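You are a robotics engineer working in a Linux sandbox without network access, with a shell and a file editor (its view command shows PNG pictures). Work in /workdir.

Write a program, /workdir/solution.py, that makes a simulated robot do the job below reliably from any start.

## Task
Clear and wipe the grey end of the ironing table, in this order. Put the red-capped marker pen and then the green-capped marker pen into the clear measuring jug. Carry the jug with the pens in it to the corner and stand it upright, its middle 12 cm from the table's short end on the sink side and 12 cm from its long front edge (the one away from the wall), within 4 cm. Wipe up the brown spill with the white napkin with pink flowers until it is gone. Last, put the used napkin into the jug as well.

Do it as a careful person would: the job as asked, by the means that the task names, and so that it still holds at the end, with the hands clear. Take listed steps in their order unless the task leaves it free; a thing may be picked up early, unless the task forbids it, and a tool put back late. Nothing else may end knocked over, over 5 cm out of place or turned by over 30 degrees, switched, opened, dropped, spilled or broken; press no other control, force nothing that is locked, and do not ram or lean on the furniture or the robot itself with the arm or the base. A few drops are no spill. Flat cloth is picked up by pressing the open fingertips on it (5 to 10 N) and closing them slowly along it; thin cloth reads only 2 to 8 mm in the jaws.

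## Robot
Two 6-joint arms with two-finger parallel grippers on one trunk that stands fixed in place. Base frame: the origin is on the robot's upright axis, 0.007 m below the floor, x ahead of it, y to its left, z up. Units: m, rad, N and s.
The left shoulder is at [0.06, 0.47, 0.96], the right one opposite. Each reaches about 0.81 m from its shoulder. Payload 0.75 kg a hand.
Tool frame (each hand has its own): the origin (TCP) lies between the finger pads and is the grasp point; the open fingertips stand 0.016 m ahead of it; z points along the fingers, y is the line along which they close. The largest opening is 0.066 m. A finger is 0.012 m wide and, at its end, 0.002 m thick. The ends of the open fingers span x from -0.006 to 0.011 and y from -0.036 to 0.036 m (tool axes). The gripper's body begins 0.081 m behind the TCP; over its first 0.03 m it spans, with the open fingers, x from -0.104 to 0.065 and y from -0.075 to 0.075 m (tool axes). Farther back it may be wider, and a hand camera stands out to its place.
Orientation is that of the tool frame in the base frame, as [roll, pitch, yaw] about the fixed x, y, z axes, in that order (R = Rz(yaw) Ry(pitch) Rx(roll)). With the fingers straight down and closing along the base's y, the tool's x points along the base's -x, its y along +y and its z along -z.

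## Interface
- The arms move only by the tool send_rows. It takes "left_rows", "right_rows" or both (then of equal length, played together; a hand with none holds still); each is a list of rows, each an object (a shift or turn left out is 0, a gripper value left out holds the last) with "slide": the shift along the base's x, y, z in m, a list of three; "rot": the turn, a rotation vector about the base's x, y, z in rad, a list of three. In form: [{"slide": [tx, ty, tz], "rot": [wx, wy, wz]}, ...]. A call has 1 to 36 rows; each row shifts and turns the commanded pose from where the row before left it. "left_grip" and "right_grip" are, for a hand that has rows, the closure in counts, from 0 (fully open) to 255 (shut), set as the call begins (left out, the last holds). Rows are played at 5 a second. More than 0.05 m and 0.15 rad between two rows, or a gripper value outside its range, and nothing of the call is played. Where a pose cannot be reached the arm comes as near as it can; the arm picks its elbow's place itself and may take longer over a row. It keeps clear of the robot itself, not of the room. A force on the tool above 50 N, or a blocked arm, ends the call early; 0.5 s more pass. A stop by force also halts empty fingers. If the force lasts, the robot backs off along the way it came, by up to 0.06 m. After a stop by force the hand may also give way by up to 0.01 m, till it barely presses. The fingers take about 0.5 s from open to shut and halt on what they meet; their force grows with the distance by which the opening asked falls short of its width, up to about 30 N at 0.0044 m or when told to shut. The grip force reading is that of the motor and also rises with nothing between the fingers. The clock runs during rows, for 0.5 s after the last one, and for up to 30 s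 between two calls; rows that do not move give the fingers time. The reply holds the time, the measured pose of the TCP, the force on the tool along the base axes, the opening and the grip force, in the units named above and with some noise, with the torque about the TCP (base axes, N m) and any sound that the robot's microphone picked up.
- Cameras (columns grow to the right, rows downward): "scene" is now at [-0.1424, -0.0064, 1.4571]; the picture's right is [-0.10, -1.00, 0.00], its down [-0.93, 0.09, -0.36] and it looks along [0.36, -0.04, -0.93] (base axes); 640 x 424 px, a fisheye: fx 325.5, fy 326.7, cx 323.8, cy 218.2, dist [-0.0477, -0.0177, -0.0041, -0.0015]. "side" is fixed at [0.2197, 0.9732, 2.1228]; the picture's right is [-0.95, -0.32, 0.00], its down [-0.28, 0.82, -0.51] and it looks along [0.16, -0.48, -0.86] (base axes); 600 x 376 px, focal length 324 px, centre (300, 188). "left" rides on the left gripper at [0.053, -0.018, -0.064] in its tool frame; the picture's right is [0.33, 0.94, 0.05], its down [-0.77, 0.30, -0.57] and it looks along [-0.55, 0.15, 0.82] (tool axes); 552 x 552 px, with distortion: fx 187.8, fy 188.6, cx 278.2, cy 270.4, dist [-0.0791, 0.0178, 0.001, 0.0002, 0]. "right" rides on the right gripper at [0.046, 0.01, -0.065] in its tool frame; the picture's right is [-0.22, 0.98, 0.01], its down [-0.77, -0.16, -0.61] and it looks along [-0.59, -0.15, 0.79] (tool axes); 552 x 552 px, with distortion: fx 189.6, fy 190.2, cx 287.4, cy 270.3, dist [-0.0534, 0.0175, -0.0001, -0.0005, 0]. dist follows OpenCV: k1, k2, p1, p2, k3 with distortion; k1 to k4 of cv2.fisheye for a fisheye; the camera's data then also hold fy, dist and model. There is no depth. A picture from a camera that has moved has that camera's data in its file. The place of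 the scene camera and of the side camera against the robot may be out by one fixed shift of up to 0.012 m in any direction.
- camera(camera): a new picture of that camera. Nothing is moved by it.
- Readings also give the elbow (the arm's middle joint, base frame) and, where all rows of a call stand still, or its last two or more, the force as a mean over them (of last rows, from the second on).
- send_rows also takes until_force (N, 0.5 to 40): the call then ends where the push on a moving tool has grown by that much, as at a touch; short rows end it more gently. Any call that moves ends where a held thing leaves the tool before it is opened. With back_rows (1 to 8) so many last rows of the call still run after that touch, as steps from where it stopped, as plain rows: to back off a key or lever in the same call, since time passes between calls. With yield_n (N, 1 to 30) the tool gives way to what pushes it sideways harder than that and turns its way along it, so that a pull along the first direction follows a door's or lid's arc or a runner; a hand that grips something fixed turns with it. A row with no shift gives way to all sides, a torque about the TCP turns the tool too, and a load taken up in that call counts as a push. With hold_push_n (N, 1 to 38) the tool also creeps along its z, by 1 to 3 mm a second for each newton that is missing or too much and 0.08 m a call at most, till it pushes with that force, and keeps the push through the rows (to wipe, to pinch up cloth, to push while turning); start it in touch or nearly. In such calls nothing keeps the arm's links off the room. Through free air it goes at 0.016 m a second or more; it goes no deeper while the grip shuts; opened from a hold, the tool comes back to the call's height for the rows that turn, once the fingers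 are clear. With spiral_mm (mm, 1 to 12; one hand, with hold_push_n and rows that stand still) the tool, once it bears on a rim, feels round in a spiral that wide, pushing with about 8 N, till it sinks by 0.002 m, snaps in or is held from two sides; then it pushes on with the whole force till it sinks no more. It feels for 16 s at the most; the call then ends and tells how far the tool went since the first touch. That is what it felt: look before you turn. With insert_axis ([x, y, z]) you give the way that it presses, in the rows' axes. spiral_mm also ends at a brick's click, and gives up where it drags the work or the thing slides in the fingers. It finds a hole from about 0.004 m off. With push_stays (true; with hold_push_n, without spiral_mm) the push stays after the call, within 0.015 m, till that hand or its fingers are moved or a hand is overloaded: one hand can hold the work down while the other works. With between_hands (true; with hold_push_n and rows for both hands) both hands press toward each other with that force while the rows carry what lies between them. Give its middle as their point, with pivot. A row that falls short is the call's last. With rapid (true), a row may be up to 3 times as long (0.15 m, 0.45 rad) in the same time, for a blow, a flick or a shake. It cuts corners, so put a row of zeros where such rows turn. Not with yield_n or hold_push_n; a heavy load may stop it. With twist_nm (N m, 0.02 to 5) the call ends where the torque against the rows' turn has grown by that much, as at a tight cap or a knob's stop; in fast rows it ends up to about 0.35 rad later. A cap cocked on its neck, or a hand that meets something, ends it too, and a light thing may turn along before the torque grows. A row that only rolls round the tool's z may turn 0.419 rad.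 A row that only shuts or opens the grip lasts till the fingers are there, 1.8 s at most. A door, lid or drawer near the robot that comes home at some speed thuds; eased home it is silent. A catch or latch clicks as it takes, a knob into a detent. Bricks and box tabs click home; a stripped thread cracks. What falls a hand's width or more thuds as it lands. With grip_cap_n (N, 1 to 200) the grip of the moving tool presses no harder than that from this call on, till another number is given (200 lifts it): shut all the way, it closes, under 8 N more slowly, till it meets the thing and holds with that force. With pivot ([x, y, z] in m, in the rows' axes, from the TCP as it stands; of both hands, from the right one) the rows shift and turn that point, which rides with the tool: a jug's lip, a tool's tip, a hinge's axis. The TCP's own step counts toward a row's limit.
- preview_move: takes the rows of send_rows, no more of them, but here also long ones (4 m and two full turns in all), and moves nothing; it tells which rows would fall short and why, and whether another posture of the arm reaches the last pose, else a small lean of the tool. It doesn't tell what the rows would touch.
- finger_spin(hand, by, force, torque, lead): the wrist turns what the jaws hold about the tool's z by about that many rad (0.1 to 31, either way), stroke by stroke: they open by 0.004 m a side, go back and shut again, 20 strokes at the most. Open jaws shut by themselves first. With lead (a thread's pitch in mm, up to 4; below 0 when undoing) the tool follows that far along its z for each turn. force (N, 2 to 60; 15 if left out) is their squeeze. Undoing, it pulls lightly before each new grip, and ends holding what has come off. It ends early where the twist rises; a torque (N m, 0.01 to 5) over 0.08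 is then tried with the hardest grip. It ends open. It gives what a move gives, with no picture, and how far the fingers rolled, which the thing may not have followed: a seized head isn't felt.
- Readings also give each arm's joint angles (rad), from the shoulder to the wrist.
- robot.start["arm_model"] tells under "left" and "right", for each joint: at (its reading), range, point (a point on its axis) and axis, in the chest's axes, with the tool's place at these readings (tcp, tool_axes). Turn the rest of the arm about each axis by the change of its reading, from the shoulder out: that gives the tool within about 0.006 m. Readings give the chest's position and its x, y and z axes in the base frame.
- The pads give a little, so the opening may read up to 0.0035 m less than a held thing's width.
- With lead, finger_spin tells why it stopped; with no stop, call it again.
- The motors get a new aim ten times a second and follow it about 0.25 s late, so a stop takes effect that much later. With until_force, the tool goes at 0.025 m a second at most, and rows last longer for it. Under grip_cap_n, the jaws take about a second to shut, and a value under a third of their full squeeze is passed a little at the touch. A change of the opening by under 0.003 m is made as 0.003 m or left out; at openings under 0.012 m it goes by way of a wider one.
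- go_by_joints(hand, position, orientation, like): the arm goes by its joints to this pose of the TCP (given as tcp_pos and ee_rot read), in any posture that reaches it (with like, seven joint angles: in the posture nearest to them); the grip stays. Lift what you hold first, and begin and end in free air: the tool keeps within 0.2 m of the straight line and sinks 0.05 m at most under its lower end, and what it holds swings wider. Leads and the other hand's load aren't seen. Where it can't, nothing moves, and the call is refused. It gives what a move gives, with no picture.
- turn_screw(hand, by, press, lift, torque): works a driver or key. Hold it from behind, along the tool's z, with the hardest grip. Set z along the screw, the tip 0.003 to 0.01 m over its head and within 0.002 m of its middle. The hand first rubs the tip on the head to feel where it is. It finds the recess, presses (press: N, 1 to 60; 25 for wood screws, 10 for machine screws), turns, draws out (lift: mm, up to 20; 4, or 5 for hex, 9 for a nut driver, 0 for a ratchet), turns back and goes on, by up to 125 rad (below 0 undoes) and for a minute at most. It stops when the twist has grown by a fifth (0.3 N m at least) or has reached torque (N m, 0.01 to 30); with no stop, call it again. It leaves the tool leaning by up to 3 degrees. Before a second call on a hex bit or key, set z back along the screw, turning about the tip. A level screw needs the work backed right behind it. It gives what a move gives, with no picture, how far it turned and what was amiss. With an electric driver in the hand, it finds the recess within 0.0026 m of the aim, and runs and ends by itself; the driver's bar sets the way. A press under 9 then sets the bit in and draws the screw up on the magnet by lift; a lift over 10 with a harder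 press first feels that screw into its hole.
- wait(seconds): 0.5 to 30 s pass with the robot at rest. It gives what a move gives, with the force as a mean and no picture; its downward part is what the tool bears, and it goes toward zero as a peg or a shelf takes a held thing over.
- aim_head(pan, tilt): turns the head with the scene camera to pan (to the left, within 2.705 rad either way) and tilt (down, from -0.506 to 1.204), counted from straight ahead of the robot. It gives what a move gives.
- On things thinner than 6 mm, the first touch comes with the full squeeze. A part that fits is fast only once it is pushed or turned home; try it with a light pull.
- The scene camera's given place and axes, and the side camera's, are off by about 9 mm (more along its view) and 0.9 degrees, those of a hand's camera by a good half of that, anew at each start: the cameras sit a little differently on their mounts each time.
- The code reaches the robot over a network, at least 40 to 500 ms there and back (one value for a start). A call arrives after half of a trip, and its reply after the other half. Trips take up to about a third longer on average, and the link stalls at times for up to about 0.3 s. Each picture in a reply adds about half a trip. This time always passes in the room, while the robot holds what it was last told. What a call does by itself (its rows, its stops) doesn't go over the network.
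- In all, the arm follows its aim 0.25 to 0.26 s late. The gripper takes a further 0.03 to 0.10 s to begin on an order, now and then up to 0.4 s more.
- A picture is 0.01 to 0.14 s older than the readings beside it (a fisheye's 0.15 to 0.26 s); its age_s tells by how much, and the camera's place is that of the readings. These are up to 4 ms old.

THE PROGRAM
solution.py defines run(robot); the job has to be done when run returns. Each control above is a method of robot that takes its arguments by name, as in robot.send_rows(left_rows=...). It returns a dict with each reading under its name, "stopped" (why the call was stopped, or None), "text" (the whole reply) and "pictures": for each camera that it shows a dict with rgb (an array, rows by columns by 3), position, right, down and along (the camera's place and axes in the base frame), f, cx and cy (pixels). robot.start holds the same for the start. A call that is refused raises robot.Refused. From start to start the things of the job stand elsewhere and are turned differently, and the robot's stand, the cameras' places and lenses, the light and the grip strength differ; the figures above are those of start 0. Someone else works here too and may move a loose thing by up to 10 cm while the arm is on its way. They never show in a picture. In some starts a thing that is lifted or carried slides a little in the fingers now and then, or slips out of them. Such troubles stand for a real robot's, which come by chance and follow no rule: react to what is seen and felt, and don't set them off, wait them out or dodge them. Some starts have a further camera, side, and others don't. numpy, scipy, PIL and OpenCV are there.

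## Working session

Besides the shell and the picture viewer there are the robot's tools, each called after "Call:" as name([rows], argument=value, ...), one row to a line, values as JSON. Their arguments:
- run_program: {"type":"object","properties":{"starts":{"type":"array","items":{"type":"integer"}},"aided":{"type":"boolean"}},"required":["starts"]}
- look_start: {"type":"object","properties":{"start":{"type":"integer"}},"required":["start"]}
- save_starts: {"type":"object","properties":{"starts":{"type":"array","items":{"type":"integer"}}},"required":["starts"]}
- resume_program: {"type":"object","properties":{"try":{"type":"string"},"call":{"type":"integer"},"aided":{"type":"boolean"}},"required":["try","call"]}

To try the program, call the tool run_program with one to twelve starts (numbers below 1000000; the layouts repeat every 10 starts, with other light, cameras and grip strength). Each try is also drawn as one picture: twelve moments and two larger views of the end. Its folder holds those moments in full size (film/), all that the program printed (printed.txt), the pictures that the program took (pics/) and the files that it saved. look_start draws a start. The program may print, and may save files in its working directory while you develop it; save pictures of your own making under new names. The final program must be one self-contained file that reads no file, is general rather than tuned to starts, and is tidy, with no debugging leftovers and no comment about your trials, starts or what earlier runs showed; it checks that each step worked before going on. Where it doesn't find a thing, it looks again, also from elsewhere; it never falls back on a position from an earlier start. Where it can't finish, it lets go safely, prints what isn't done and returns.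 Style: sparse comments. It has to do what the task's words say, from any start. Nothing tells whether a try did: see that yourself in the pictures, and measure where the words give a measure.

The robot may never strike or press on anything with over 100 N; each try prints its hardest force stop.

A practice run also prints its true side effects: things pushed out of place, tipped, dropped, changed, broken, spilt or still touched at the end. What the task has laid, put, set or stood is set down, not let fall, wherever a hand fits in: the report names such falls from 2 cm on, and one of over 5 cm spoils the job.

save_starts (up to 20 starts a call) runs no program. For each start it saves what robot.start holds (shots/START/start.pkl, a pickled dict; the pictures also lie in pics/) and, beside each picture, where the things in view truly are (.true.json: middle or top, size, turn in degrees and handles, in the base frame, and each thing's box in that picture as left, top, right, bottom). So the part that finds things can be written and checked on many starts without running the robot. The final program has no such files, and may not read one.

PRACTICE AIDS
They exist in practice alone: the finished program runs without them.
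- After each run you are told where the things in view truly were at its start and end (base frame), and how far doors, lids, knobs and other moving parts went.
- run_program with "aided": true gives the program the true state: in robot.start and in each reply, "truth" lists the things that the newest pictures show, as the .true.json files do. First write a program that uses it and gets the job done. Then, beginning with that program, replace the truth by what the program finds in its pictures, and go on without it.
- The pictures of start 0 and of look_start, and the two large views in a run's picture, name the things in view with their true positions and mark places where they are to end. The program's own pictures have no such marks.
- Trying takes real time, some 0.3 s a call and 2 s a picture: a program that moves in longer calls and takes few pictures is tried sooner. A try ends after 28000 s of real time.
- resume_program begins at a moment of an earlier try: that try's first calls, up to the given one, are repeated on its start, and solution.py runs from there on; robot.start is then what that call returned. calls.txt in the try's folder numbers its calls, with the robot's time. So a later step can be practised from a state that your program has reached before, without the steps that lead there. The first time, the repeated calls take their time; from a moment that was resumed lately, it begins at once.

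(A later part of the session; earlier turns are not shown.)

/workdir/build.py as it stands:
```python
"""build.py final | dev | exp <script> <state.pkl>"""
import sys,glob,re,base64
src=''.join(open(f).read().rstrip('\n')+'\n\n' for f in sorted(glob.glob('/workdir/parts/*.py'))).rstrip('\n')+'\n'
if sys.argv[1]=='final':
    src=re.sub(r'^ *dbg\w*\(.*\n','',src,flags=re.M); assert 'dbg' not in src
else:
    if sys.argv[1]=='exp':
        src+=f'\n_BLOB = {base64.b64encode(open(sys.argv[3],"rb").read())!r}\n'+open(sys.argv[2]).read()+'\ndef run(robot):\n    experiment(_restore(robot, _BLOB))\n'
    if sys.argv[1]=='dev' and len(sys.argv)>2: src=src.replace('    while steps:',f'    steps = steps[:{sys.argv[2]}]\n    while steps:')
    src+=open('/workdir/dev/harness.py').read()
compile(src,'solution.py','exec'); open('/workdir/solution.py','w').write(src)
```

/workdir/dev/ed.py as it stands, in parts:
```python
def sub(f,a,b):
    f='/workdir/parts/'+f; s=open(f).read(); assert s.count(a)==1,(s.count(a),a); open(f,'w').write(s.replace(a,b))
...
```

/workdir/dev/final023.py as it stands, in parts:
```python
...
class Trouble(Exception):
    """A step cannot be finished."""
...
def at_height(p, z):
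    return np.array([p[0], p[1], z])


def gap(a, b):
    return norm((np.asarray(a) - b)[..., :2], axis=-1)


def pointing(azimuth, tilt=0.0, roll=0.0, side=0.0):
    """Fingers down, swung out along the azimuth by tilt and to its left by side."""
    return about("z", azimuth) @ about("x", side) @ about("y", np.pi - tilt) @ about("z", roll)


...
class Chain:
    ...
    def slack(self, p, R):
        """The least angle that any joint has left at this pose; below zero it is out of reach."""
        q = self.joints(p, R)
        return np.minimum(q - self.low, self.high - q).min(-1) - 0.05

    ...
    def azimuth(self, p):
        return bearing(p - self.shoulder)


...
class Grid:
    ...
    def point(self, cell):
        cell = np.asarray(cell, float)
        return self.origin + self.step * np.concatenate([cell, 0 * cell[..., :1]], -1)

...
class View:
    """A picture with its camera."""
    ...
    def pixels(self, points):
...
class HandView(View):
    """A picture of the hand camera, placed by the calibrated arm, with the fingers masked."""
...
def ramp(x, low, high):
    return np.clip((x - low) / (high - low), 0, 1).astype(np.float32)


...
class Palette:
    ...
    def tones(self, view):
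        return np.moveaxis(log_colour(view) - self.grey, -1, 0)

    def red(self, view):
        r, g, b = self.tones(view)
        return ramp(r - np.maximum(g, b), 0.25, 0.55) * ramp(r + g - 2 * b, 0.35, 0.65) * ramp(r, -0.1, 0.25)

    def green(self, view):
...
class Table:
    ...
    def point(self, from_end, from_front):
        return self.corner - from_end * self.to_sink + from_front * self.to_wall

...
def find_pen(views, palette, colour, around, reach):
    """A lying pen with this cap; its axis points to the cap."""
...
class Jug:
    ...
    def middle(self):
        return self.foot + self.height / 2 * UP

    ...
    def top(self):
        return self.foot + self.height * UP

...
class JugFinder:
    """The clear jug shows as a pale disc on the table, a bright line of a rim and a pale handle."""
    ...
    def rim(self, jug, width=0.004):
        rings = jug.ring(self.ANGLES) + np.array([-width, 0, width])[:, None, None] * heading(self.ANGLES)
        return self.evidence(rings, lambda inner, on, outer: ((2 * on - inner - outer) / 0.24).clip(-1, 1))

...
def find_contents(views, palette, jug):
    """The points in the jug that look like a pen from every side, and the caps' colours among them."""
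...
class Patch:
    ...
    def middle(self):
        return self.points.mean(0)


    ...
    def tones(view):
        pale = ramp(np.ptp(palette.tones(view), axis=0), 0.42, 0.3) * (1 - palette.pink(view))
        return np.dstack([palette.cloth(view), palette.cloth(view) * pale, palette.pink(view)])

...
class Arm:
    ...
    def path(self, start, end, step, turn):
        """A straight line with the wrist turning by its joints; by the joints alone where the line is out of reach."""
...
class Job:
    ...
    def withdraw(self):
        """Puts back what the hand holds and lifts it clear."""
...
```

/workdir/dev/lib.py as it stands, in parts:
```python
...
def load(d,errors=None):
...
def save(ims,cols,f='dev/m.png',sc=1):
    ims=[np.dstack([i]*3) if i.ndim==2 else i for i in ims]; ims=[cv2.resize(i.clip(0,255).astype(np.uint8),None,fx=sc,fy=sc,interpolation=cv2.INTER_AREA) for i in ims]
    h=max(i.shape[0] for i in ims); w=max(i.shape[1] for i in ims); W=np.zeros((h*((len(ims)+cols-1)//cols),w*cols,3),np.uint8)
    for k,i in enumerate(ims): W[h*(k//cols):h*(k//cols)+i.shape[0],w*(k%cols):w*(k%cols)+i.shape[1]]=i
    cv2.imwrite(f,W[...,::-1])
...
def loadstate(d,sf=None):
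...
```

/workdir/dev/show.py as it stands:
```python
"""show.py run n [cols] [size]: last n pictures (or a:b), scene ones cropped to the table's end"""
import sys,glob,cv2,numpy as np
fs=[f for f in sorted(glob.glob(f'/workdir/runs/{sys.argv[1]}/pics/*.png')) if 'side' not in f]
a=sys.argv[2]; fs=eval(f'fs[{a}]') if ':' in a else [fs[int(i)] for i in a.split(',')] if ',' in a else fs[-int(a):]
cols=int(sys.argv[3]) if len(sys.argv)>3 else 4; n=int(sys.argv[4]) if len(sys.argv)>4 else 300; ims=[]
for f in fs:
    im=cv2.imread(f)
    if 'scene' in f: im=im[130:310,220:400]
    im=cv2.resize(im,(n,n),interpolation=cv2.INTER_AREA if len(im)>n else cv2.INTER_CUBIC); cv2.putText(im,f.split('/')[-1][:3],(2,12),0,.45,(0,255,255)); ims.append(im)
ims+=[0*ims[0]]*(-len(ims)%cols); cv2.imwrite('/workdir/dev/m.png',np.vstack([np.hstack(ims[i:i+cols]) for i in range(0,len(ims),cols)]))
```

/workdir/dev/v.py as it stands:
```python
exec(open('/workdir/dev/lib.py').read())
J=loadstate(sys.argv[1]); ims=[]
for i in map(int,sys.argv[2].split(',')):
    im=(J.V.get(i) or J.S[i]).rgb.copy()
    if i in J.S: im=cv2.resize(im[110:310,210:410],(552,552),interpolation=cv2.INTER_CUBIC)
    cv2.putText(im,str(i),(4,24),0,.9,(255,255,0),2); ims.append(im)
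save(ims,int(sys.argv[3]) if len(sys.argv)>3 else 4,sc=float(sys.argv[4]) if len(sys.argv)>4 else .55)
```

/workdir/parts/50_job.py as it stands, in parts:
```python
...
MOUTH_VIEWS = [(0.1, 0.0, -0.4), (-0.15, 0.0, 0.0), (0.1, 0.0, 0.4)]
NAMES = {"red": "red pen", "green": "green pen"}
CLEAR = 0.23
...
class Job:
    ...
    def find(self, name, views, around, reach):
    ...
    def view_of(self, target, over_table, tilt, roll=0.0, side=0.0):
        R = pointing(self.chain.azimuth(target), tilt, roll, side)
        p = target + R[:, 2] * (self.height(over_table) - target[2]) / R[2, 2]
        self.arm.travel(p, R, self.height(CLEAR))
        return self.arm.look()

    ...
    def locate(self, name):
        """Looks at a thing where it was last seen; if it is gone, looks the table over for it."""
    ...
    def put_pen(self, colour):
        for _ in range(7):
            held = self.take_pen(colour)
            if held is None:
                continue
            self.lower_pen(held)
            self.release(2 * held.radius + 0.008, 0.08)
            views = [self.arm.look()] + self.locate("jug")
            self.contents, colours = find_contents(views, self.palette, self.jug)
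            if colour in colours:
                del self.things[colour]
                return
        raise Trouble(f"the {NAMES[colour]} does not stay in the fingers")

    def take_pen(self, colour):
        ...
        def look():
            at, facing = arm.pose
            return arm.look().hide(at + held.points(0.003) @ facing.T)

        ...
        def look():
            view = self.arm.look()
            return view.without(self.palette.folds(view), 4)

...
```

View /workdir/dev/m.png

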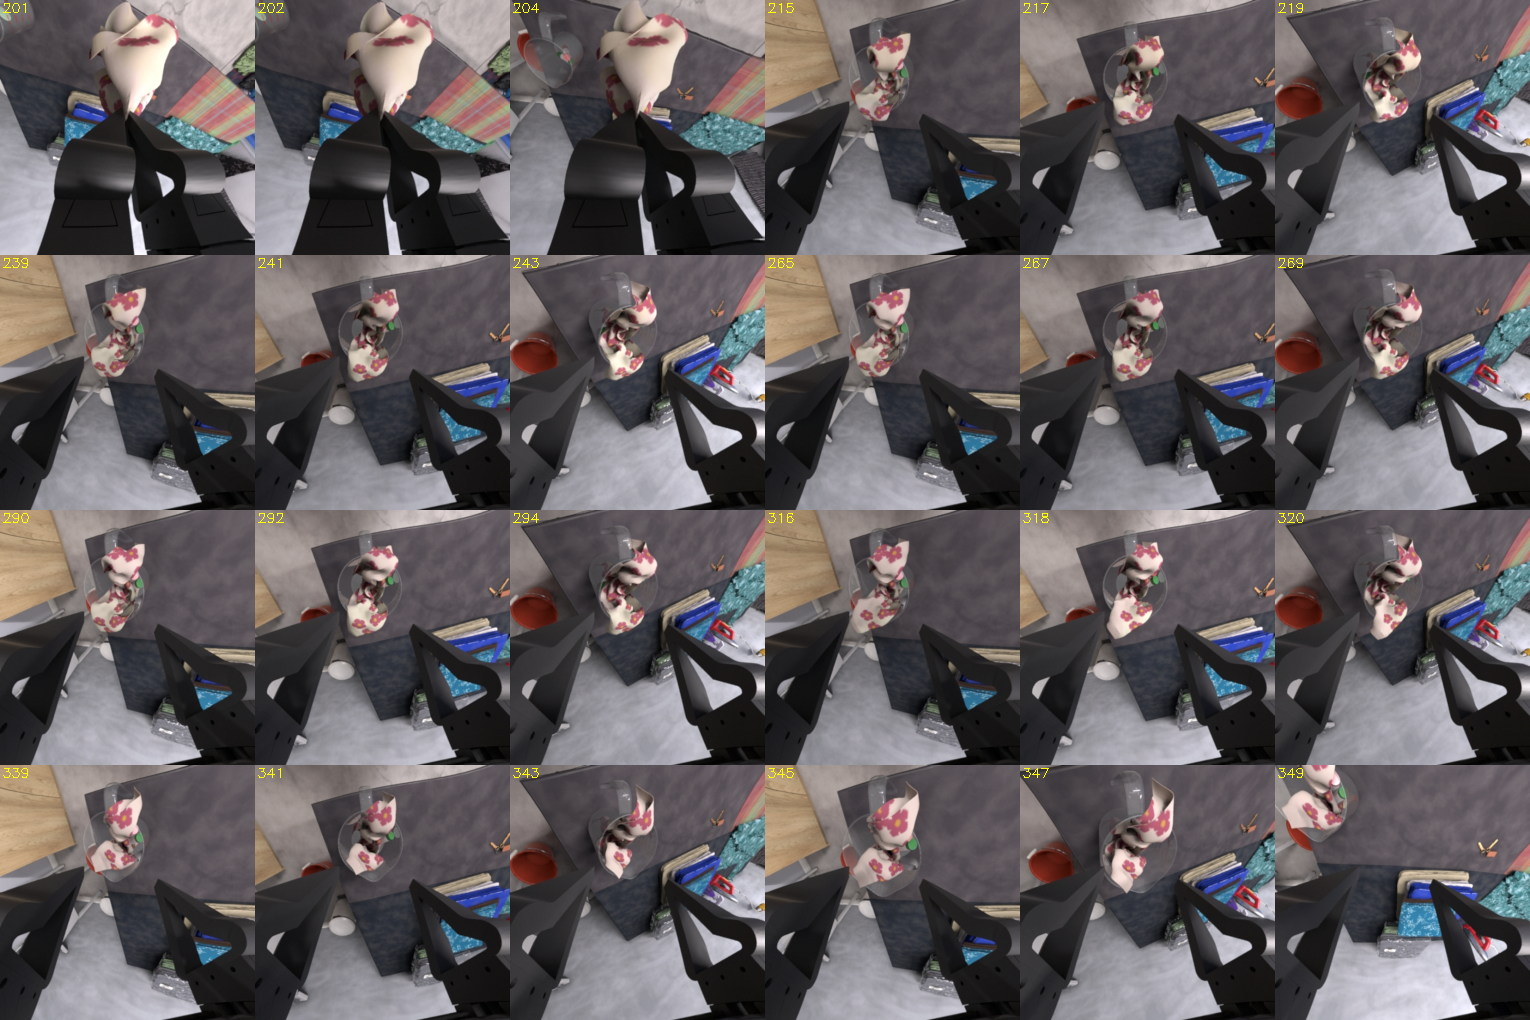

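```bash
cd /workdir && grep -n "dbg" parts/*.py | cut -c1-170; cat dev/ed.py; head -c 1200 dev/mock.py; ls runs/022_start140; grep -n "contents" runs/022_start140/dbg.txt runs/017_start31/dbg.txt | cut -c1-200; ls runs/*/log.pkl | wc -l; nproc
```

```text
parts/30_find.py:140:    dbg("table score", best[0])
parts/30_find.py:177:        dbg("clutter", blob.sum(), len(heights), height)
parts/30_find.py:235:    dbg("pen", colour, quality, x, np.array([f[0] for f in fits]))
parts/30_find.py:246:    dbg("pen in place", shares)
parts/30_find.py:366:        dbg("jug in place", rim)
parts/30_find.py:375:        dbg("jug", np.array([f[0] for f in fits]), jug, self.rim(jug), self.base(jug), self.handle(jug))
parts/30_find.py:386:    dbg("contents", solid.sum(), counts)
parts/30_find.py:414:        dbg("napkin", pink[patch].mean(), pale[patch].mean(), patch.sum() * grid.step**2)
parts/30_find.py:422:    dbg("napkin in place", (value[seen] > 0.3).mean(), seen.mean())
parts/30_find.py:432:    dbg("spill", [p.sum() for p in patches[:3]])
parts/30_find.py:439:    dbg("drops", (consensus(brown, seen, 0) > 0.4).sum(), "hidden", 1 - seen.any(0).mean())
parts/30_find.py:448:    dbg("folds", inside.mean(), np.flatnonzero(over))
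parts/30_find.py:462:    dbg("napkin spot", score.max(), score[gap(grid.points, grid.points.reshape(-1, 3)[score.argmax()]) > 0.25].max())
parts/40_arm.py:96:                dbg("touch", (now - height) * 1e3, (now - self.target[0][2]) * 1e3)
parts/45_plan.py:34:        dbg("   plan", most, "slack", slack[winner], "room", room(winner))
parts/45_plan.py:55:        dbg("   pen grasp", way[k], inset[k], tilt[k], roll[k], lean[k])
parts/45_plan.py:77:        dbg("   pen drop", wrap(azimuth[k] - self.chain.azimuth(jug.foot)), slant[k], side[k], offset[k], spare[k])
parts/45_plan.py:96:        dbg("   jug carry", wrap(angle[k] - self.chain.azimuth(jug.foot)), tilt[k], roll[k], turn[k])
parts/45_plan.py:112:        dbg("   cloth pinch", gap(spots[k], cloth.middle), gap(spots[k], self.chain.shoulder), swing[k], tilt[k], off_cloth[k])
parts/45_plan.py:127:        dbg("   cloth slide", share[k], righting[k], swing[k])
parts/45_plan.py:141:        dbg("   peek", shown[k], distance[k], roll[k], self.table.inset(p[k]))
parts/45_plan.py:182:        dbg("   strokes", swing[best], tilt[best], roll[best], least, len(track), len(spots), cdist(stain.points, spots).min(1).max())
parts/45_plan.py:191:        dbg("   stuffing", depth[k], tilt[k], roll[k])
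parts/45_plan.py:202:        dbg("   folding", depth[k], swing[k], tilt[k], roll[k])
parts/50_job.py:43:            dbg("RETRY", _tb.format_exc()[-600:])
parts/50_job.py:71:            dbg("CAL", len(marks), np.degrees(self.chain.errors[:9]).round(2), (self.chain.errors[9:] * 1e3).round(1), top)
parts/50_job.py:257:            dbg("goal", goal, self.jug.place)
parts/50_job.py:370:            dbg_state(self)
parts/50_job.py:380:                dbg_shots(self, ("scene",))
parts/50_job.py:396:            dbg_state(self)
parts/50_job.py:399:                dbg_state(self)
parts/50_job.py:418:        dbg_shots(self, ("scene",))
parts/50_job.py:440:        dbg("over rim", (arm.pose[0] - p) * 1e3)
parts/50_job.py:441:        dbg_shots(self, ("scene", "left"))
parts/50_job.py:445:        dbg_shots(self, ("scene",))
parts/50_job.py:447:        dbg_shots(self, ("scene",))
parts/50_job.py:472:            dbg("STEP", steps[0][0])
parts/50_job.py:474:            dbg_state(job)
parts/50_job.py:476:            dbg(_tb.format_exc())
def sub(f,a,b):
    f='/workdir/parts/'+f; s=open(f).read(); assert s.count(a)==1,(s.count(a),a); open(f,'w').write(s.replace(a,b))
def between(f,a,z,b):
    f='/workdir/parts/'+f; s=open(f).read(); assert s.count(a)==1,(s.count(a),a); i=s.index(a); j=s.index(z,i+1) if z else len(s); open(f,'w').write(s[:i]+b+s[j:])
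"""mock.py run_dir : smoke-test solution.py with an ideal arm that starts at the end of that run's log"""
import sys,pickle,runpy,os,numpy as np
from scipy.spatial.transform import Rotation as Ro
log=pickle.load(open(sys.argv[1]+'/log.pkl','rb')); 
if len(sys.argv)>2: log=log[:int(sys.argv[2])+1]
last=[e[-1] for e in log if 'left_tcp_pos' in e[-1]][-1]; pics={}
for e in pickle.load(open('/workdir/runs/005_start7/log.pkl','rb'))[:1]+log: pics.update(e[-1]['pictures'])
class M:
    class Refused(Exception): pass
    def __init__(s): s.start=dict(last); s.o=dict(last)
    def wait(s,**k): return dict(s.o)
    aim_head=wait
    def camera(s,camera): return {'pictures':pics,'text':''}
    def send_rows(s,left_rows,left_grip=None,**k):
        p=np.array(s.o['left_tcp_pos']); R=Ro.from_euler('xyz',s.o['left_ee_rot']); assert 0<len(left_rows)<=36
        for r in left_rows:
            assert np.linalg.norm(r['slide'])<=.05 and np.linalg.norm(r['rot'])<=.15,r
            p=p+r['slide']; R=Ro.from_rotvec(r['rot'])*R
        s.o.update(left_tcp_pos=p.round(4).tolist(),left_ee_rot=R.as_euler('xyz').tolist())
        if left_grip is not None: s.o['left_gripper_width']=max(.002,.066*(1-left_grcalls.txt
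dbg.txt
film
film.png
log.pkl
pics
printed.txt
solution.py
state115.pkl
state155.pkl
state172.pkl
state175.pkl
state184.pkl
state26.pkl
state264.pkl
state293.pkl
state56.pkl
state92.pkl
runs/022_start140/dbg.txt:62:[56] contents 864 [476   0 388]
runs/022_start140/dbg.txt:104:[92] contents 713 [194 223 296]
runs/022_start140/dbg.txt:132:[115] contents 2096 [654 296 804]
runs/022_start140/dbg.txt:326:[291] contents 1981 [ 520  114 1223]
runs/017_start31/dbg.txt:57:[52] contents 2 [0 0 2]
runs/017_start31/dbg.txt:123:[111] contents 79 [79  0  0]
runs/017_start31/dbg.txt:166:[148] contents 695 [ 46 294 355]
runs/017_start31/dbg.txt:193:[170] contents 3272 [ 421  448 1878]
76
2
```

```bash
cd /workdir && cat > dev/t19.py <<'E'
"""contents check on all logs: counts with the present and a hue-only red"""
exec(open('/workdir/dev/lib.py').read())
import re
from numpy import array
out=[]
def dbg(*a): out.append(a)
class P2(Palette):
    def red(self, view):
        r, g, b = self.tones(view)
        not_brown = np.maximum(ramp(r, -0.1, 0.25), ramp(r - g - 2 * (g - b), 0.0, 0.25))
        return ramp(r - np.maximum(g, b), 0.25, 0.55) * ramp(r + g - 2 * b, 0.35, 0.65) * not_brown
for d in sys.argv[1:]:
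    r=os.path.basename(d)
    try: J=loadstate(r)
    except Exception as e: print(r,'skip'); continue
    jug=None; row=[]
    for l in open(d+'/dbg.txt'):
        m=re.search(r'Jug\(foot=.*yaw=[^ ]*\)',l)
        if m and '] jug [' in l: jug=eval(m.group(0))
        m=re.match(r'\[(\d+)\] contents',l)
        if 'STEP standing' in l: break
        if m:
            vs=[J.V[k] for k in sorted(J.V) if k<=int(m.group(1))][-3:]
            find_contents(vs,J.palette,jug); a=out[-1][2]; find_contents(vs,P2(J.palette.grey),jug); b=out[-1][2]
            row.append(f'r{a[0]}>{b[0]} g{a[1]}>{b[1]}')
    print(r[9:],' | '.join(row))
E
OMP_NUM_THREADS=1 python dev/t19.py runs/016_* runs/017_* runs/022_*
```

```text
20 r316>341 g0>0 | r348>376 g268>268
21 r177>269 g0>0 | r231>248 g487>497
22 r601>690 g0>0 | r597>618 g770>770
23 
24 r530>534 g0>0 | r214>220 g522>542
25 r579>605 g0>0 | r279>433 g253>253
26 r0>0 g0>0 | r0>0 g0>0 | r188>215 g0>0 | r37>51 g202>202
27 r398>427 g0>0 | r415>516 g600>600
016_start28 skip
29 r755>788 g0>0 | r530>623 g663>663
26 r174>217 g0>0 | r37>116 g131>131
28 r436>437 g0>0 | r264>279 g247>247
30 r361>425 g0>0 | r258>376 g266>266
31 r0>0 g0>0 | r79>351 g0>0 | r46>191 g294>294
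32 r207>422 g0>0 | r364>521 g513>513
33 r411>457 g0>0 | r120>158 g378>378
34 r365>393 g0>0 | r341>369 g420>420
35 r481>507 g0>0 | r348>383 g395>395
36 r194>200 g0>0 | r115>122 g134>134
37 r565>566 g0>0 | r331>368 g447>447
38 r490>495 g0>0 | r469>469 g184>184
39 r547>561 g0>0 | r246>374 g411>411
1049 r401>553 g0>0 | r305>394 g535>535
1153 r257>289 g0>0 | r127>139 g452>452
1256 r159>187 g0>0 | r17>17 g149>149
140 r478>493 g0>0 | r193>315 g223>223
241 r271>277 g0>0 | r273>279 g0>0 | r84>84 g576>577
342 r263>399 g0>0 | r567>610 g688>688
443 r315>362 g0>0 | r125>131 g408>408
544 r516>567 g0>0 | r93>116 g398>420
645 r490>498 g0>0 | r175>304 g233>233
746 r128>137 g0>0 | r46>94 g104>104
847 r405>415 g0>0 | r485>485 g481>481
948 r302>305 g0>0 | r316>325 g186>186
```

```bash
cd /workdir && python - <<'E'
exec(open('dev/ed.py').read())
import glob
f=[x.split('/')[-1] for x in glob.glob('parts/*.py') if 'def red(self' in open(x).read()][0]
sub(f,'''        return ramp(r - np.maximum(g, b), 0.25, 0.55) * ramp(r + g - 2 * b, 0.35, 0.65) * ramp(r, -0.1, 0.25)
''','''        not_brown = np.maximum(ramp(r, -0.1, 0.25), ramp(r - g - 2 * (g - b), 0.0, 0.25))
        return ramp(r - np.maximum(g, b), 0.25, 0.55) * ramp(r + g - 2 * b, 0.35, 0.65) * not_brown
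''')
sub('50_job.py','''            views = [self.arm.look()] + self.locate("jug")
            self.contents, colours = find_contents(views, self.palette, self.jug)
            if colour in colours:
                del self.things[colour]
                return
        raise Trouble(f"the {NAMES[colour]} does not stay in the fingers")
''','''            if self.in_jug(colour):
                del self.things[colour]
                return
        raise Trouble(f"the {NAMES[colour]} does not stay in the fingers")

    def in_jug(self, colour):
        """Looks for this pen in the jug, from further sides if it does not show at once."""
        def shows(views):
            self.contents, colours = find_contents(views, self.palette, self.jug)
            return colour in colours

        return (shows([self.arm.look()] + self.locate("jug"))
                or shows([self.view_of(self.jug.middle, self.jug.height + 0.09, *turn) for turn in FLANK_VIEWS]))
''')
sub('50_job.py','''NAMES = {''','''FLANK_VIEWS = [(0.3, 0.0, 0.5), (0.55, 0.0, 0.0), (0.3, 0.0, -0.5)]
NAMES = {''')
E
cat > dev/t20.py <<'E'
"""red pen on the table: present palette against the earlier one"""
exec(open('/workdir/dev/lib.py').read())
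out=[]
def dbg(*a): out.append(a)
class Old(Palette):
    def red(self, view):
        r, g, b = self.tones(view)
        return ramp(r - np.maximum(g, b), 0.25, 0.55) * ramp(r + g - 2 * b, 0.35, 0.65) * ramp(r, -0.1, 0.25)
for d in sys.argv[1:]:
    r=os.path.basename(d)
    try: J=loadstate(r)
    except Exception as e: continue
    V=[J.V[k] for k in sorted(J.V)]; row=[]; around,reach=J.table.point(.28,.25),.42
    for vs in (V[:12],V[12:14]):
        a=find_pen(vs,Old(J.palette.grey),'red',around,reach); qa=out[-1][2]; b=find_pen(vs,J.palette,'red',around,reach); qb=np.sort(out[-1][4])[::-1]
        row.append(f'{qa:.2f}>{qb[:2].round(2)} d {1e3*gap(a.middle,b.middle):.1f} l {1e3*(b.length-a.length):.1f}' if a and b else f'{a} {b}')
        if a: around,reach=at_height(a.middle,around[2]),.2
    print(r[9:],' | '.join(row))
E
OMP_NUM_THREADS=1 python dev/t20.py runs/017_* > dev/a.txt & OMP_NUM_THREADS=1 python dev/t20.py runs/022_*; wait; cat dev/a.txt; python build.py dev
```

```text
1049 1.00>[1.01 0.32] d 0.5 l 0.8 | 0.97>[0.97 0.17] d 0.4 l 0.8
1153 0.98>[0.98 0.22] d 0.7 l 0.1 | 0.92>[0.94 0.37] d 1.2 l 1.8
1256 0.93>[0.94 0.19] d 0.2 l -0.5 | 0.94>[0.94 0.14] d 0.5 l 1.1
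140 1.00>[1.   0.41] d 0.2 l 0.4 | 0.97>[0.97 0.37] d 0.2 l 1.0
241 1.00>[1.01 0.24] d 0.7 l 1.2 | 0.97>[0.97 0.4 ] d 0.1 l 2.1
342 1.03>[1.03 0.25] d 0.6 l 0.3 | 0.97>[0.97 0.24] d 0.5 l 0.7
443 1.00>[1.01 0.32] d 0.2 l 0.3 | 0.92>[0.9  0.58] d 1.3 l 3.8
544 0.95>[0.96 0.07] d 0.2 l -0.1 | 0.93>[0.95 0.15] d 0.7 l 1.4
645 0.93>[0.94 0.35] d 0.2 l -0.3 | 0.93>[0.94 0.32] d 0.5 l 0.3
746 0.87>[0.87 0.19] d 0.1 l 0.3 | 0.90>[0.9  0.26] d 0.3 l -0.1
847 0.89>[0.9 0.1] d 0.1 l 0.3 | 0.95>[0.95 0.51] d 0.9 l 1.5
948 0.91>[0.92] d 0.1 l 0.1 | 0.93>[0.93 0.16] d 0.2 l -0.0
26 0.94>[0.95 0.44] d 0.2 l 0.8 | 0.94>[0.95 0.26] d 0.2 l 0.4
28 0.92>[0.92 0.29] d 0.2 l 0.2 | 0.94>[0.96 0.42] d 0.6 l -0.5
30 1.02>[1.03 0.34] d 0.7 l 2.2 | 0.99>[0.99 0.35] d 0.1 l 0.3
31 0.97>[0.98 0.28] d 0.7 l 1.9 | 0.96>[0.96 0.39] d 0.6 l 1.5
32 0.99>[1.   0.23] d 0.4 l 1.0 | 0.96>[0.96 0.24] d 0.5 l 1.3
33 1.02>[1.03 0.24] d 0.8 l 2.9 | 0.95>[0.93 0.36] d 0.8 l 4.3
34 0.89>[0.9  0.09] d 0.3 l 0.2 | 0.93>[0.96 0.18] d 0.1 l 0.2
35 0.93>[0.95 0.34] d 0.1 l -0.0 | 0.94>[0.96 0.34] d 0.4 l -0.5
36 0.85>[0.85 0.29] d 0.1 l 0.3 | 0.88>[0.88 0.34] d 0.2 l -0.5
37 0.92>[0.93 0.25] d 0.2 l -0.1 | 0.95>[0.96 0.4 ] d 0.7 l -1.1
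38 0.96>[0.97 0.26] d 0.2 l -0.5 | 0.95>[0.98 0.48] d 0.7 l 1.8
39 1.00>[1.01 0.39] d 0.6 l 1.1 | 0.98>[0.98 0.29] d 0.2 l -0.2
```

Call:
run_program(starts=[345671,456786,179927], aided=false)

```text
start 345671: the program ran to its end; ended at 483 s after 269 calls; force stops 0; side effects: none; picture: runs/025_start345671/film.png
truly, at the start (base frame, m): marker pen middle [0.442, 0.667, 0.755], turned 142.0 degrees; measuring jug middle [0.235, 0.878, 0.818], turned -52.0 degrees; marker pen middle [0.446, 0.752, 0.755], turned -11.0 degrees; grey table corner top [0.291, 0.736, 0.746], turned -40.0 degrees; flowered napkin middle [0.557, 0.918, 0.747], its own corners [[0.36, 0.889, 0.747], [0.568, 0.732, 0.747], [0.735, 0.94, 0.747], [0.527, 1.096, 0.747]], 100% lying open; lint roller middle [0.694, -0.434, 0.848], turned -20.0 degrees; grimy old sponge middle [0.749, -0.579, 0.838]
truly, at the end (base frame, m): marker pen middle [0.359, 0.649, 0.804], turned -12.0 degrees; measuring jug middle [0.369, 0.644, 0.818], turned -70.0 degrees; marker pen middle [0.382, 0.657, 0.808], turned -70.0 degrees; grey table corner top [0.291, 0.736, 0.746], turned -40.0 degrees; flowered napkin middle [0.369, 0.666, 0.819], its own corners [[0.359, 0.633, 0.75], [0.39, 0.642, 0.804], [0.411, 0.629, 0.883], [0.386, 0.698, 0.751]], 14% lying open; lint roller middle [0.694, -0.434, 0.848], turned -20.0 degrees; folded teal batik headscarf middle [0.38, 1.122, 0.857], its own corners [[0.228, 1.097, 0.858], [0.233, 1.095, 0.86], [0.236, 1.097, 0.861], [0.237, 1.104, 0.862]], 27% lying open; folded brown cloth middle [0.372, 1.126, 0.851], its own corners [[0.208, 1.096, 0.851], [0.214, 1.093, 0.853], [0.217, 1.096, 0.855], [0.218, 1.103, 0.856]],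 27% lying open; folded blue jersey middle [0.338, 1.127, 0.828]; grimy old sponge middle [0.749, -0.579, 0.838]; folded white shirt middle [0.34, 1.135, 0.79]; folded beige trousers middle [0.345, 1.123, 0.76]
truly, parts that move: right brass key turns from -60 (shut) to 60 (open) degrees: -60 at the start, -60 to -60 on the way, -60 at the end; left brass key turns from -60 (shut) to 60 (open) degrees: -60 at the start, -60 to -60 on the way, -60 at the end
The fingers have lost the red pen; looking for it.

start 456786: the program ran to its end; ended at 608 s after 342 calls; force stops 0; side effects: none; picture: runs/025_start456786/film.png
truly, at the start (base frame, m): marker pen middle [0.558, 0.724, 0.746], turned -15.0 degrees; measuring jug middle [0.319, 0.93, 0.804], turned -142.0 degrees; marker pen middle [0.579, 0.787, 0.746], turned -39.0 degrees; grey table corner top [0.419, 0.783, 0.738], turned -39.0 degrees; flowered napkin middle [0.676, 0.964, 0.738], its own corners [[0.485, 0.933, 0.738], [0.69, 0.783, 0.739], [0.849, 0.988, 0.738], [0.645, 1.137, 0.738]], 100% lying open; small brass cash box key middle [0.7, -0.681, 0.845], turned -39.0 degrees
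truly, at the end (base frame, m): marker pen middle [0.479, 0.709, 0.797], turned -21.0 degrees; measuring jug middle [0.481, 0.697, 0.804], turned -127.0 degrees; marker pen middle [0.509, 0.738, 0.802], turned -50.0 degrees; grey table corner top [0.419, 0.783, 0.738], turned -39.0 degrees; flowered napkin middle [0.495, 0.705, 0.794], its own corners [[0.455, 0.733, 0.746], [0.526, 0.685, 0.752], [0.466, 0.728, 0.863], [0.482, 0.718, 0.742]], 13% lying open; folded teal batik headscarf middle [0.501, 1.161, 0.846], its own corners [[0.354, 1.134, 0.847], [0.359, 1.132, 0.849], [0.361, 1.134, 0.85], [0.363, 1.14, 0.851]], 27% lying open; folded brown cloth middle [0.493, 1.164, 0.84], its own corners [[0.334, 1.132, 0.841], [0.34, 1.13, 0.842], [0.342, 1.133, 0.844], [0.343, 1.14, 0.845]], 27% lying open; folded blue jersey middle [0.46, 1.165, 0.818]; right brass key middle [0.211, 1.049, 0.739], turned to -60.0 degrees (shut -60.0, open 60.0); small brass cash box key middle [0.7, -0.681, 0.845], turned -39.0 degrees; folded white shirt middle [0.462, 1.172, 0.781]; folded beige trousers middle [0.467, 1.16, 0.751]; left brass key middle [0.183, 1.06, 0.739], turned to -60.0 degrees (shut -60.0, open 60.0); cash box lock middle [0.72, -0.692, 0.844], turned to -0.0 degrees (shut 0.0, open 90.0); bunch of keys middle [0.189, 1.083, 0.741], turned -89.0 degrees
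truly, parts that move: right brass key turns from -60 (shut) to 60 (open) degrees: -60 at the start, -60 to -60 on the way, -60 at the end; left brass key turns from -60 (shut) to 60 (open) degrees: -60 at the start, -60 to -60 on the way, -60 at the end; cash box lock turns from 0 (shut) to 90 (open) degrees: -0 at the start, -0 to -0 on the way, -0 at the end

start 179927: the program ran to its end; ended at 346 s after 209 calls; force stops 0; side effects: none; picture: runs/025_start179927/film.png
truly, at the start (base frame, m): marker pen middle [0.477, 0.626, 0.739], turned -45.0 degrees; measuring jug middle [0.258, 0.898, 0.804], turned 133.0 degrees; marker pen middle [0.5, 0.732, 0.739], turned 157.0 degrees; grey table corner top [0.352, 0.73, 0.73], turned -43.0 degrees; flowered napkin middle [0.623, 0.89, 0.731], its own corners [[0.43, 0.875, 0.731], [0.622, 0.709, 0.731], [0.798, 0.9, 0.731], [0.606, 1.066, 0.731]], 100% lying open; lint roller middle [0.668, -0.436, 0.831], turned -23.0 degrees; grimy old sponge middle [0.712, -0.581, 0.821]; cash box lid middle [0.584, -0.822, 0.881], turned to -0.0 degrees (shut 0.0, open 105.0)
truly, at the end (base frame, m): marker pen middle [0.442, 0.634, 0.793], turned 40.0 degrees; measuring jug middle [0.419, 0.645, 0.804], turned -160.0 degrees; marker pen middle [0.437, 0.652, 0.79], turned -6.0 degrees; grey table corner top [0.352, 0.73, 0.73], turned -43.0 degrees; flowered napkin middle [0.425, 0.657, 0.808], its own corners [[0.419, 0.579, 0.885], [0.456, 0.609, 0.808], [0.461, 0.608, 0.797], [0.413, 0.692, 0.735]], 16% lying open; lint roller middle [0.668, -0.436, 0.831], turned -23.0 degrees; folded teal batik headscarf middle [0.464, 1.101, 0.839], its own corners [[0.315, 1.087, 0.84],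 [0.32, 1.084, 0.841], [0.323, 1.086, 0.843], [0.324, 1.092, 0.844]], 27% lying open; folded brown cloth middle [0.457, 1.105, 0.833], its own corners [[0.295, 1.087, 0.833], [0.301, 1.084, 0.835], [0.304, 1.086, 0.837], [0.305, 1.093, 0.838]], 27% lying open; grimy old sponge middle [0.712, -0.581, 0.821]; folded blue jersey middle [0.424, 1.109, 0.811]; folded white shirt middle [0.426, 1.116, 0.774]; cash box lid middle [0.584, -0.822, 0.881], turned to -0.0 degrees (shut 0.0, open 105.0); folded beige trousers middle [0.431, 1.104, 0.743]; left brass key middle [0.182, 1.061, 0.732], turned to -60.0 degrees (shut -60.0, open 60.0)
truly, parts that move: cash box lid turns from 0 (shut) to 105 (open) degrees: -0 at the start, -0 to -0 on the way, -0 at the end; left brass key turns from -60 (shut) to 60 (open) degrees: -60 at the start, -60 to -60 on the way, -60 at the end; right brass key turns from -60 (shut) to 60 (open) degrees: -60 at the start, -60 to -60 on the way, -60 at the end
```

```bash
cd /workdir
for r in 345671 456786 179927; do echo "== $r"; grep -E "contents|STEP|folds|over rim|folding|RETRY|drops|cloth pinch" runs/025_start$r/dbg.txt | cut -c1-130; done; python dev/v.py 025_start345671 $(python - <<'E'
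import pickle
log=pickle.load(open('/workdir/runs/025_start345671/log.pkl','rb'))
print(','.join([str(i) for i,e in enumerate(log) if i and 'left' in e[-1]['pictures']][15:23]))
E
)
```

```text
== 345671
[0] STEP looking the table over
[26] STEP putting the red pen into the jug
[85] contents 879 [277   0 595]
[85] STEP putting the green pen into the jug
[116] contents 1898 [ 143  503 1247]
[116] STEP standing the jug at the corner
[139] contents 2199 [ 125  605 1154]
[139] STEP wiping up the spill
[146]    cloth pinch 0.0067 0.6619 0.0 0.5 0.001
[180] drops 0 hidden 0.4048
[183] drops 56 hidden 0.0
[196] drops 0 hidden 0.2962
[199] drops 0 hidden 0.0571
[199] STEP putting the napkin into the jug
[217] folds 0.7258 [ 0  1  2  3  4  5  6 69 70 71]
[217]    folding 0.043 0.0 0.0 3.1416
[223] over rim [-0.0996  0.186  -1.3202]
[241] folds 0.6844 []
[241] STEP confirming the jug's place and the clean table
[266] contents 5618 [  53  730 4113]
[268] drops 0 hidden 0.0
== 456786
[0] STEP looking the table over
[26] STEP putting the red pen into the jug
[59] contents 515 [190   0 325]
[59] STEP putting the green pen into the jug
[91] contents 620 [137 115 347]
[91] STEP standing the jug at the corner
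[117] contents 1552 [169 169 867]
[117] STEP wiping up the spill
[124]    cloth pinch 0.0836 0.7018 0.0 0.7 0.0016
[142]    cloth pinch 0.0449 0.7011 0.0 0.7 0.0016
[176] drops 14 hidden 0.0
[189] drops 0 hidden 0.0
[189] STEP putting the napkin into the jug
[207] folds 0.6984 [ 0  1  2  3  4  5  6  7  8  9 10 11 12 13 14 15 67 68 69 70 71]
[207]    folding 0.043 0.0 0.0 3.1416
[215] over rim [-0.4721 -0.3613  0.6633]
[235] folds 0.6046 [ 0  1  2  3  4  5  6  7  8  9 10 11 12 68 69 70 71]
[235]    folding 0.043 0.0 0.0 3.1416
[241] over rim [0.4909 1.2366 1.0263]
[261] folds 0.6636 [ 0  1  2  3  4  5  6  7 70 71]
[261]    folding 0.043 0.0 0.0 3.1416
[267] over rim [ 0.6828  1.1734 -1.4364]
[284] folds 0.5996 [ 9 10 13 42 43 44 45]
[284]    folding 0.043 0.0 0.0 0.0
[292] over rim [-0.4694 -1.0064 -1.5285]
[312] folds 0.6451 []
[312] STEP confirming the jug's place and the clean table
[339] contents 1863 [  69   48 1486]
[341] drops 0 hidden 0.0
== 179927
[0] STEP looking the table over
[26] STEP putting the red pen into the jug
[57] contents 1014 [361   0 651]
[57] STEP putting the green pen into the jug
[87] contents 2251 [ 104  822 1311]
[87] STEP standing the jug at the corner
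[109] contents 2225 [  95  490 1414]
[109] STEP wiping up the spill
[116]    cloth pinch 0.0031 0.698 0.0 0.7 0.001
[152] drops 0 hidden 0.2495
[155] drops 0 hidden 0.0
[155] STEP putting the napkin into the jug
[173] folds 0.6891 [40 41 42 43 44 45 46 47 48 49 50 51 52 53 54]
[173]    folding 0.043 0.0 0.0 3.1416
[181] over rim [-0.1943  0.2113 -0.3604]
[202] folds 0.5731 [52]
[202] STEP confirming the jug's place and the clean table
[208] drops 0 hidden 0.0
```

View /workdir/dev/m.png

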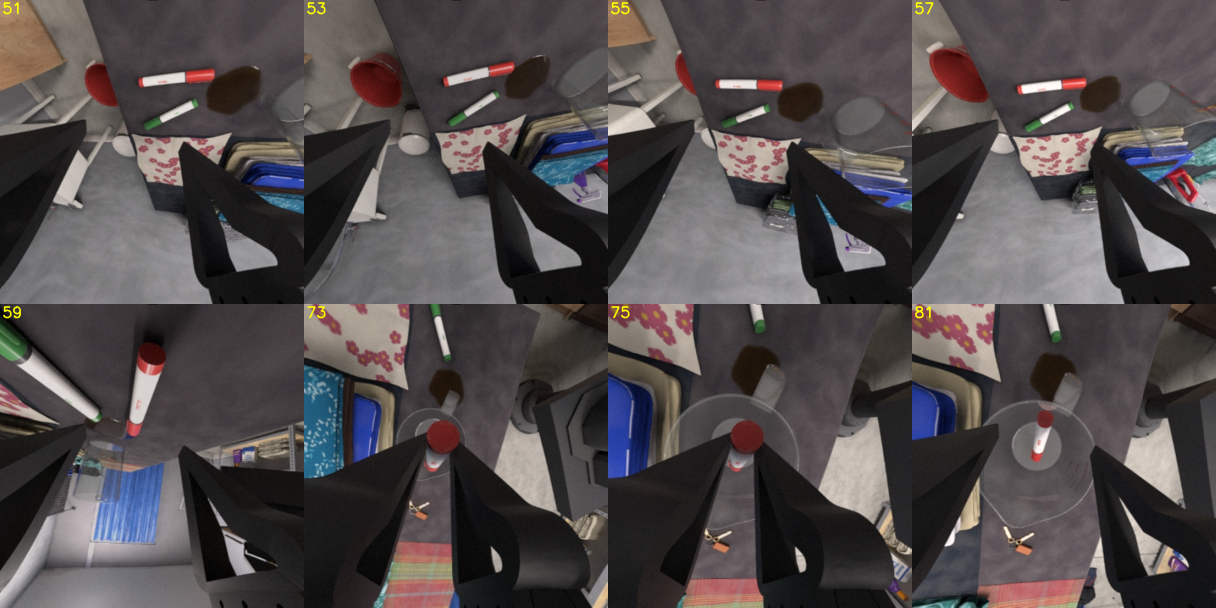

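```bash
cd /workdir && cat >> dev/lib.py <<'E'
def picview(J,run,n,width=0.066):
    """a hand view from a run without a log, with the calibration J of the same start"""
    f=f'/workdir/runs/{run}/pics/{n:03d}_left'; pic=json.load(open(f+'.json')); pic['rgb']=cv2.imread(f+'.png')[...,::-1]
    v=View(pic); m=next(iter(J.V.values())).mount; R=v.axes@m[1].T
    return HandView(pic,J.chain,(v.place-R@m[0],R),width)
E
OMP_NUM_THREADS=1 python - <<'E'
exec(open('/workdir/dev/lib.py').read())
J=loadstate('025_start345671','runs/025_start345671/state26.pkl')
vs=[picview(J,'024_start345671',n) for n in (65,68,70)]
jug=JugFinder(vs[1:]).find(J.things['jug'].foot,.2,J.jug_height)
print(find_contents(vs,J.palette,jug)[1])
for r in ['025_start345671']+[os.path.basename(d) for d in sorted(glob.glob('runs/022_*'))][:10]:
    K=loadstate(r,f'runs/{r}/state26.pkl') if os.path.exists(f'runs/{r}/state26.pkl') else None
    if not K: continue
    j=K.things['jug']; o=[]
    for t in FLANK_VIEWS:
        R=pointing(K.chain.azimuth(j.middle),*t); p=j.middle+R[:,2]*(j.top[2]+.09-j.middle[2])/R[2,2]; o.append(K.chain.slack(p,R))
    print(r,np.array(o))
E
grep -n "" runs/024_start456786/calls.txt | sed -n 170,192p | cut -d: -f2 | tr '\n' ';'; echo; cat dev/e5.py; sed -n '/def tuck_in/,/def check_result/p' parts/50_job.py; grep -A12 "over rim" runs/025_start456786/dbg.txt | grep -E "255" | cut -c1-170
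```

```text
jug [0.693 0.218 0.692 0.239 0.692] Jug(foot=array([0.232, 0.887, 0.745]), height=np.float64(0.1442385803356178), yaw=np.float64(5.365607279162262)) 0.7701646051839752 0.5192391077677408 0.9090909090909091
contents 99 [15  0 84]
['red']
025_start345671 [0.823 0.341 0.814]
022_start1049 [0.513 0.688 0.511]
022_start1153 [0.549 0.673 0.545]
022_start1256 [0.778 0.249 0.78 ]
022_start140 [0.73  0.399 0.721]
022_start241 [0.828 0.332 0.819]
022_start342 [0.113 0.64  0.113]
022_start443 [0.552 0.669 0.549]
022_start544 [0.859 0.306 0.859]
022_start645 [0.764 0.365 0.763]
022_start746 [0.778 0.25  0.78 ]
170 332.6 s camera;171 334.8 s send_rows;172 335.2 s camera;173 337.9 s send_rows;174 345.9 s send_rows;175 350.2 s send_rows;176 352.5 s send_rows;177 354.1 s send_rows;178 355.9 s send_rows;179 358.5 s send_rows;180 360.0 s send_rows;181 362.0 s send_rows;182 362.4 s camera;183 364.4 s send_rows;184 364.7 s camera;185 366.8 s send_rows;186 367.2 s camera;187 372.0 s send_rows;188 373.6 s send_rows;189 375.1 s send_rows;190 376.4 s send_rows;191 377.6 s send_rows;192 379.1 s send_rows;
def experiment(job):
    print(job.tuck_in()); job.check_result(); dbg_state(job); job.withdraw()
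    def tuck_in(self):
        """Folds into the jug what hangs out of it; False if the napkin is not in there."""
        for tucks in range(MOST_TUCKS + 1):
            views = [self.view_of(self.jug.top, self.jug.height + 0.13, *turn) for turn in MOUTH_VIEWS]
            jug = self.things["jug"] = self.find("jug", views, self.jug.foot, 0.15) or self.jug
            filling, ways = find_folds(views, self.palette, jug)
            if filling < 0.1 or len(ways) <= tucks + 1 or tucks == MOST_TUCKS:
                return filling >= 0.1
            self.tuck(ways[(ways @ ways.T > 0.85).sum(1).argmax()])

    def tuck(self, side):
        """Pinches what stands over the rim on this side and folds it down into the middle."""
        arm = self.arm
        p, end, R = self.planner.folding(self.jug, TUCK_WIDTH, side)
        arm.travel(p + 0.06 * UP, R, p[2] + 0.08)
        arm.steer(p + 0.03 * UP, R, 0.003)
        arm.steer(p + 0.006 * UP, R, tries=1)
        arm.steer(p, R, tries=1)
        arm.grip(OPEN / 2)
        arm.close()
        dbg("over rim", (arm.pose[0] - p) * 1e3)
        dbg_shots(self, ("scene", "left"))
        arm.move((at_height(end, p[2] + 0.01), R), step=0.01)
        arm.steer(at_height(end, p[2] - 0.015), R, tries=1)
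        arm.touch_down(end[2], 0.01, round((arm.pose[0][2] - end[2]) / 0.01))
        dbg_shots(self, ("scene",))
        self.release(min(arm.width, 0.01) + TUCK_WIDTH, 0.12)
        dbg_shots(self, ("scene",))

    def check_result(self):
```

```bash
cd /workdir
sed -n 44,58p runs/024_start345671/calls.txt | tr '\n' ';'; ls runs/025_start456786/*.pkl | tr '\n' ' '; cat > dev/e6.py <<'E'
def experiment(job):
    job.locate("jug")
    print(find_contents([job.view_of(job.jug.middle, job.jug.height + 0.09, *turn) for turn in FLANK_VIEWS], job.palette, job.jug)[1])
    job.withdraw()
E
python build.py exp dev/e6.py runs/025_start345671/state26.pkl
```

```text
44 94.0 s send_rows;45 94.2 s camera;46 96.8 s send_rows;47 97.0 s camera;48 98.7 s send_rows;49 100.0 s send_rows;50 101.5 s send_rows;51 103.4 s send_rows;52 104.5 s send_rows;53 104.7 s camera;54 108.9 s send_rows;55 109.1 s camera;56 111.3 s send_rows;57 111.5 s camera;58 115.1 s send_rows;runs/025_start456786/log.pkl runs/025_start456786/state117.pkl runs/025_start456786/state158.pkl runs/025_start456786/state176.pkl runs/025_start456786/state189.pkl runs/025_start456786/state192.pkl runs/025_start456786/state201.pkl runs/025_start456786/state26.pkl runs/025_start456786/state312.pkl runs/025_start456786/state341.pkl runs/025_start456786/state59.pkl runs/025_start456786/state91.pkl 
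```

Call:
resume_program(try="024_start345671", call=57, aided=false)

```text
start 345671: the program ran to its end; ended at 131 s after 12 calls; force stops 0; side effects: none; picture: runs/026_start345671/film.png
truly, at the start (base frame, m): marker pen middle [0.442, 0.667, 0.755], turned 142.0 degrees; measuring jug middle [0.235, 0.878, 0.818], turned -52.0 degrees; marker pen middle [0.446, 0.752, 0.755], turned -11.0 degrees; grey table corner top [0.291, 0.736, 0.746], turned -40.0 degrees; flowered napkin middle [0.557, 0.918, 0.747], its own corners [[0.36, 0.889, 0.747], [0.568, 0.732, 0.747], [0.735, 0.94, 0.747], [0.527, 1.096, 0.747]], 100% lying open; lint roller middle [0.694, -0.434, 0.848], turned -20.0 degrees; grimy old sponge middle [0.749, -0.579, 0.838]
truly, at the end (base frame, m): marker pen middle [0.195, 0.888, 0.817], turned 0.0 degrees; measuring jug middle [0.235, 0.878, 0.818], turned -52.0 degrees; marker pen middle [0.446, 0.752, 0.755], turned -11.0 degrees; grey table corner top [0.291, 0.736, 0.746], turned -40.0 degrees; flowered napkin middle [0.557, 0.918, 0.747], its own corners [[0.36, 0.889, 0.747], [0.568, 0.732, 0.747], [0.735, 0.94, 0.747], [0.527, 1.096, 0.747]], 100% lying open; left brass key middle [0.053, 1.034, 0.748], turned to -60.0 degrees (shut -60.0, open 60.0); right brass key middle [0.078, 1.054, 0.748], turned to -60.0 degrees (shut -60.0, open 60.0); bunch of keys middle [0.036, 1.052, 0.75], turned -29.0 degrees; lint roller middle [0.694, -0.434, 0.848], turned -20.0 degrees; folded blue jersey middle [0.338, 1.127, 0.828]; folded teal batik headscarf middle [0.38, 1.122, 0.857], its own corners [[0.228, 1.097, 0.858], [0.233, 1.095, 0.86], [0.236, 1.097, 0.861], [0.237, 1.104, 0.862]],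 27% lying open; folded brown cloth middle [0.372, 1.126, 0.851], its own corners [[0.208, 1.096, 0.851], [0.214, 1.093, 0.853], [0.217, 1.096, 0.855], [0.218, 1.103, 0.856]], 27% lying open; folded white shirt middle [0.34, 1.135, 0.79]; grimy old sponge middle [0.749, -0.579, 0.838]; folded beige trousers middle [0.345, 1.123, 0.759]
truly, parts that move: right brass key turns from -60 (shut) to 60 (open) degrees: -60 at the start, -60 to -60 on the way, -60 at the end; left brass key turns from -60 (shut) to 60 (open) degrees: -60 at the start, -60 to -60 on the way, -60 at the end; spray nozzle turns from 0 (shut) to 90 (open) degrees: 90 at the start, 90 to 90 on the way, 90 at the end
['red']
```

```bash
cd /workdir && grep contents runs/026_start345671/dbg.txt
python dev/show.py 026_start345671 3 3 300; cp dev/m.png dev/flank026.png
OMP_NUM_THREADS=1 python - <<'E'
exec(open('/workdir/dev/lib.py').read())
J=loadstate('025_start456786'); ims=[]
ks=[k for k in sorted(J.S) if k>200]
for k in ks:
    s=J.S[k]; c=s.pixels(J.things['jug'].top).astype(int)
    ims.append(cv2.resize(s.rgb[c[1]-45:c[1]+45,c[0]-45:c[0]+45],(250,250),interpolation=cv2.INTER_CUBIC)); cv2.putText(ims[-1],str(k),(3,18),0,.6,(255,255,0),2)
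    if k+1 in J.V: ims.append(cv2.resize(J.V[k+1].rgb,(250,250),interpolation=cv2.INTER_AREA))
f=cv2.imread('dev/flank026.png')[...,::-1]
ims=[cv2.resize(f[:,300*i:300*i+300],(250,250)) for i in range(3)]+ims
print(ks); save(ims,7,sc=.9)
E
grep -B1 "over rim" runs/025_*/dbg.txt runs/022_*/dbg.txt | grep 255 | sed -E 's/.*start([0-9]+).* w ([0-9.]+) .*/\1 \2/' | tr '\n' ';'
```

```text
[11] contents 53 [35  0 18]
[201, 216, 225, 229, 242, 251, 255, 268, 274, 278, 293, 302, 306]
179927 0.0015;345671 0.0015;456786 0.0;456786 0.0;456786 0.0033;456786 0.0;1256 0.0018;140 0.0034;140 0.0024;140 0.0017;342 0.0;746 0.0;
```

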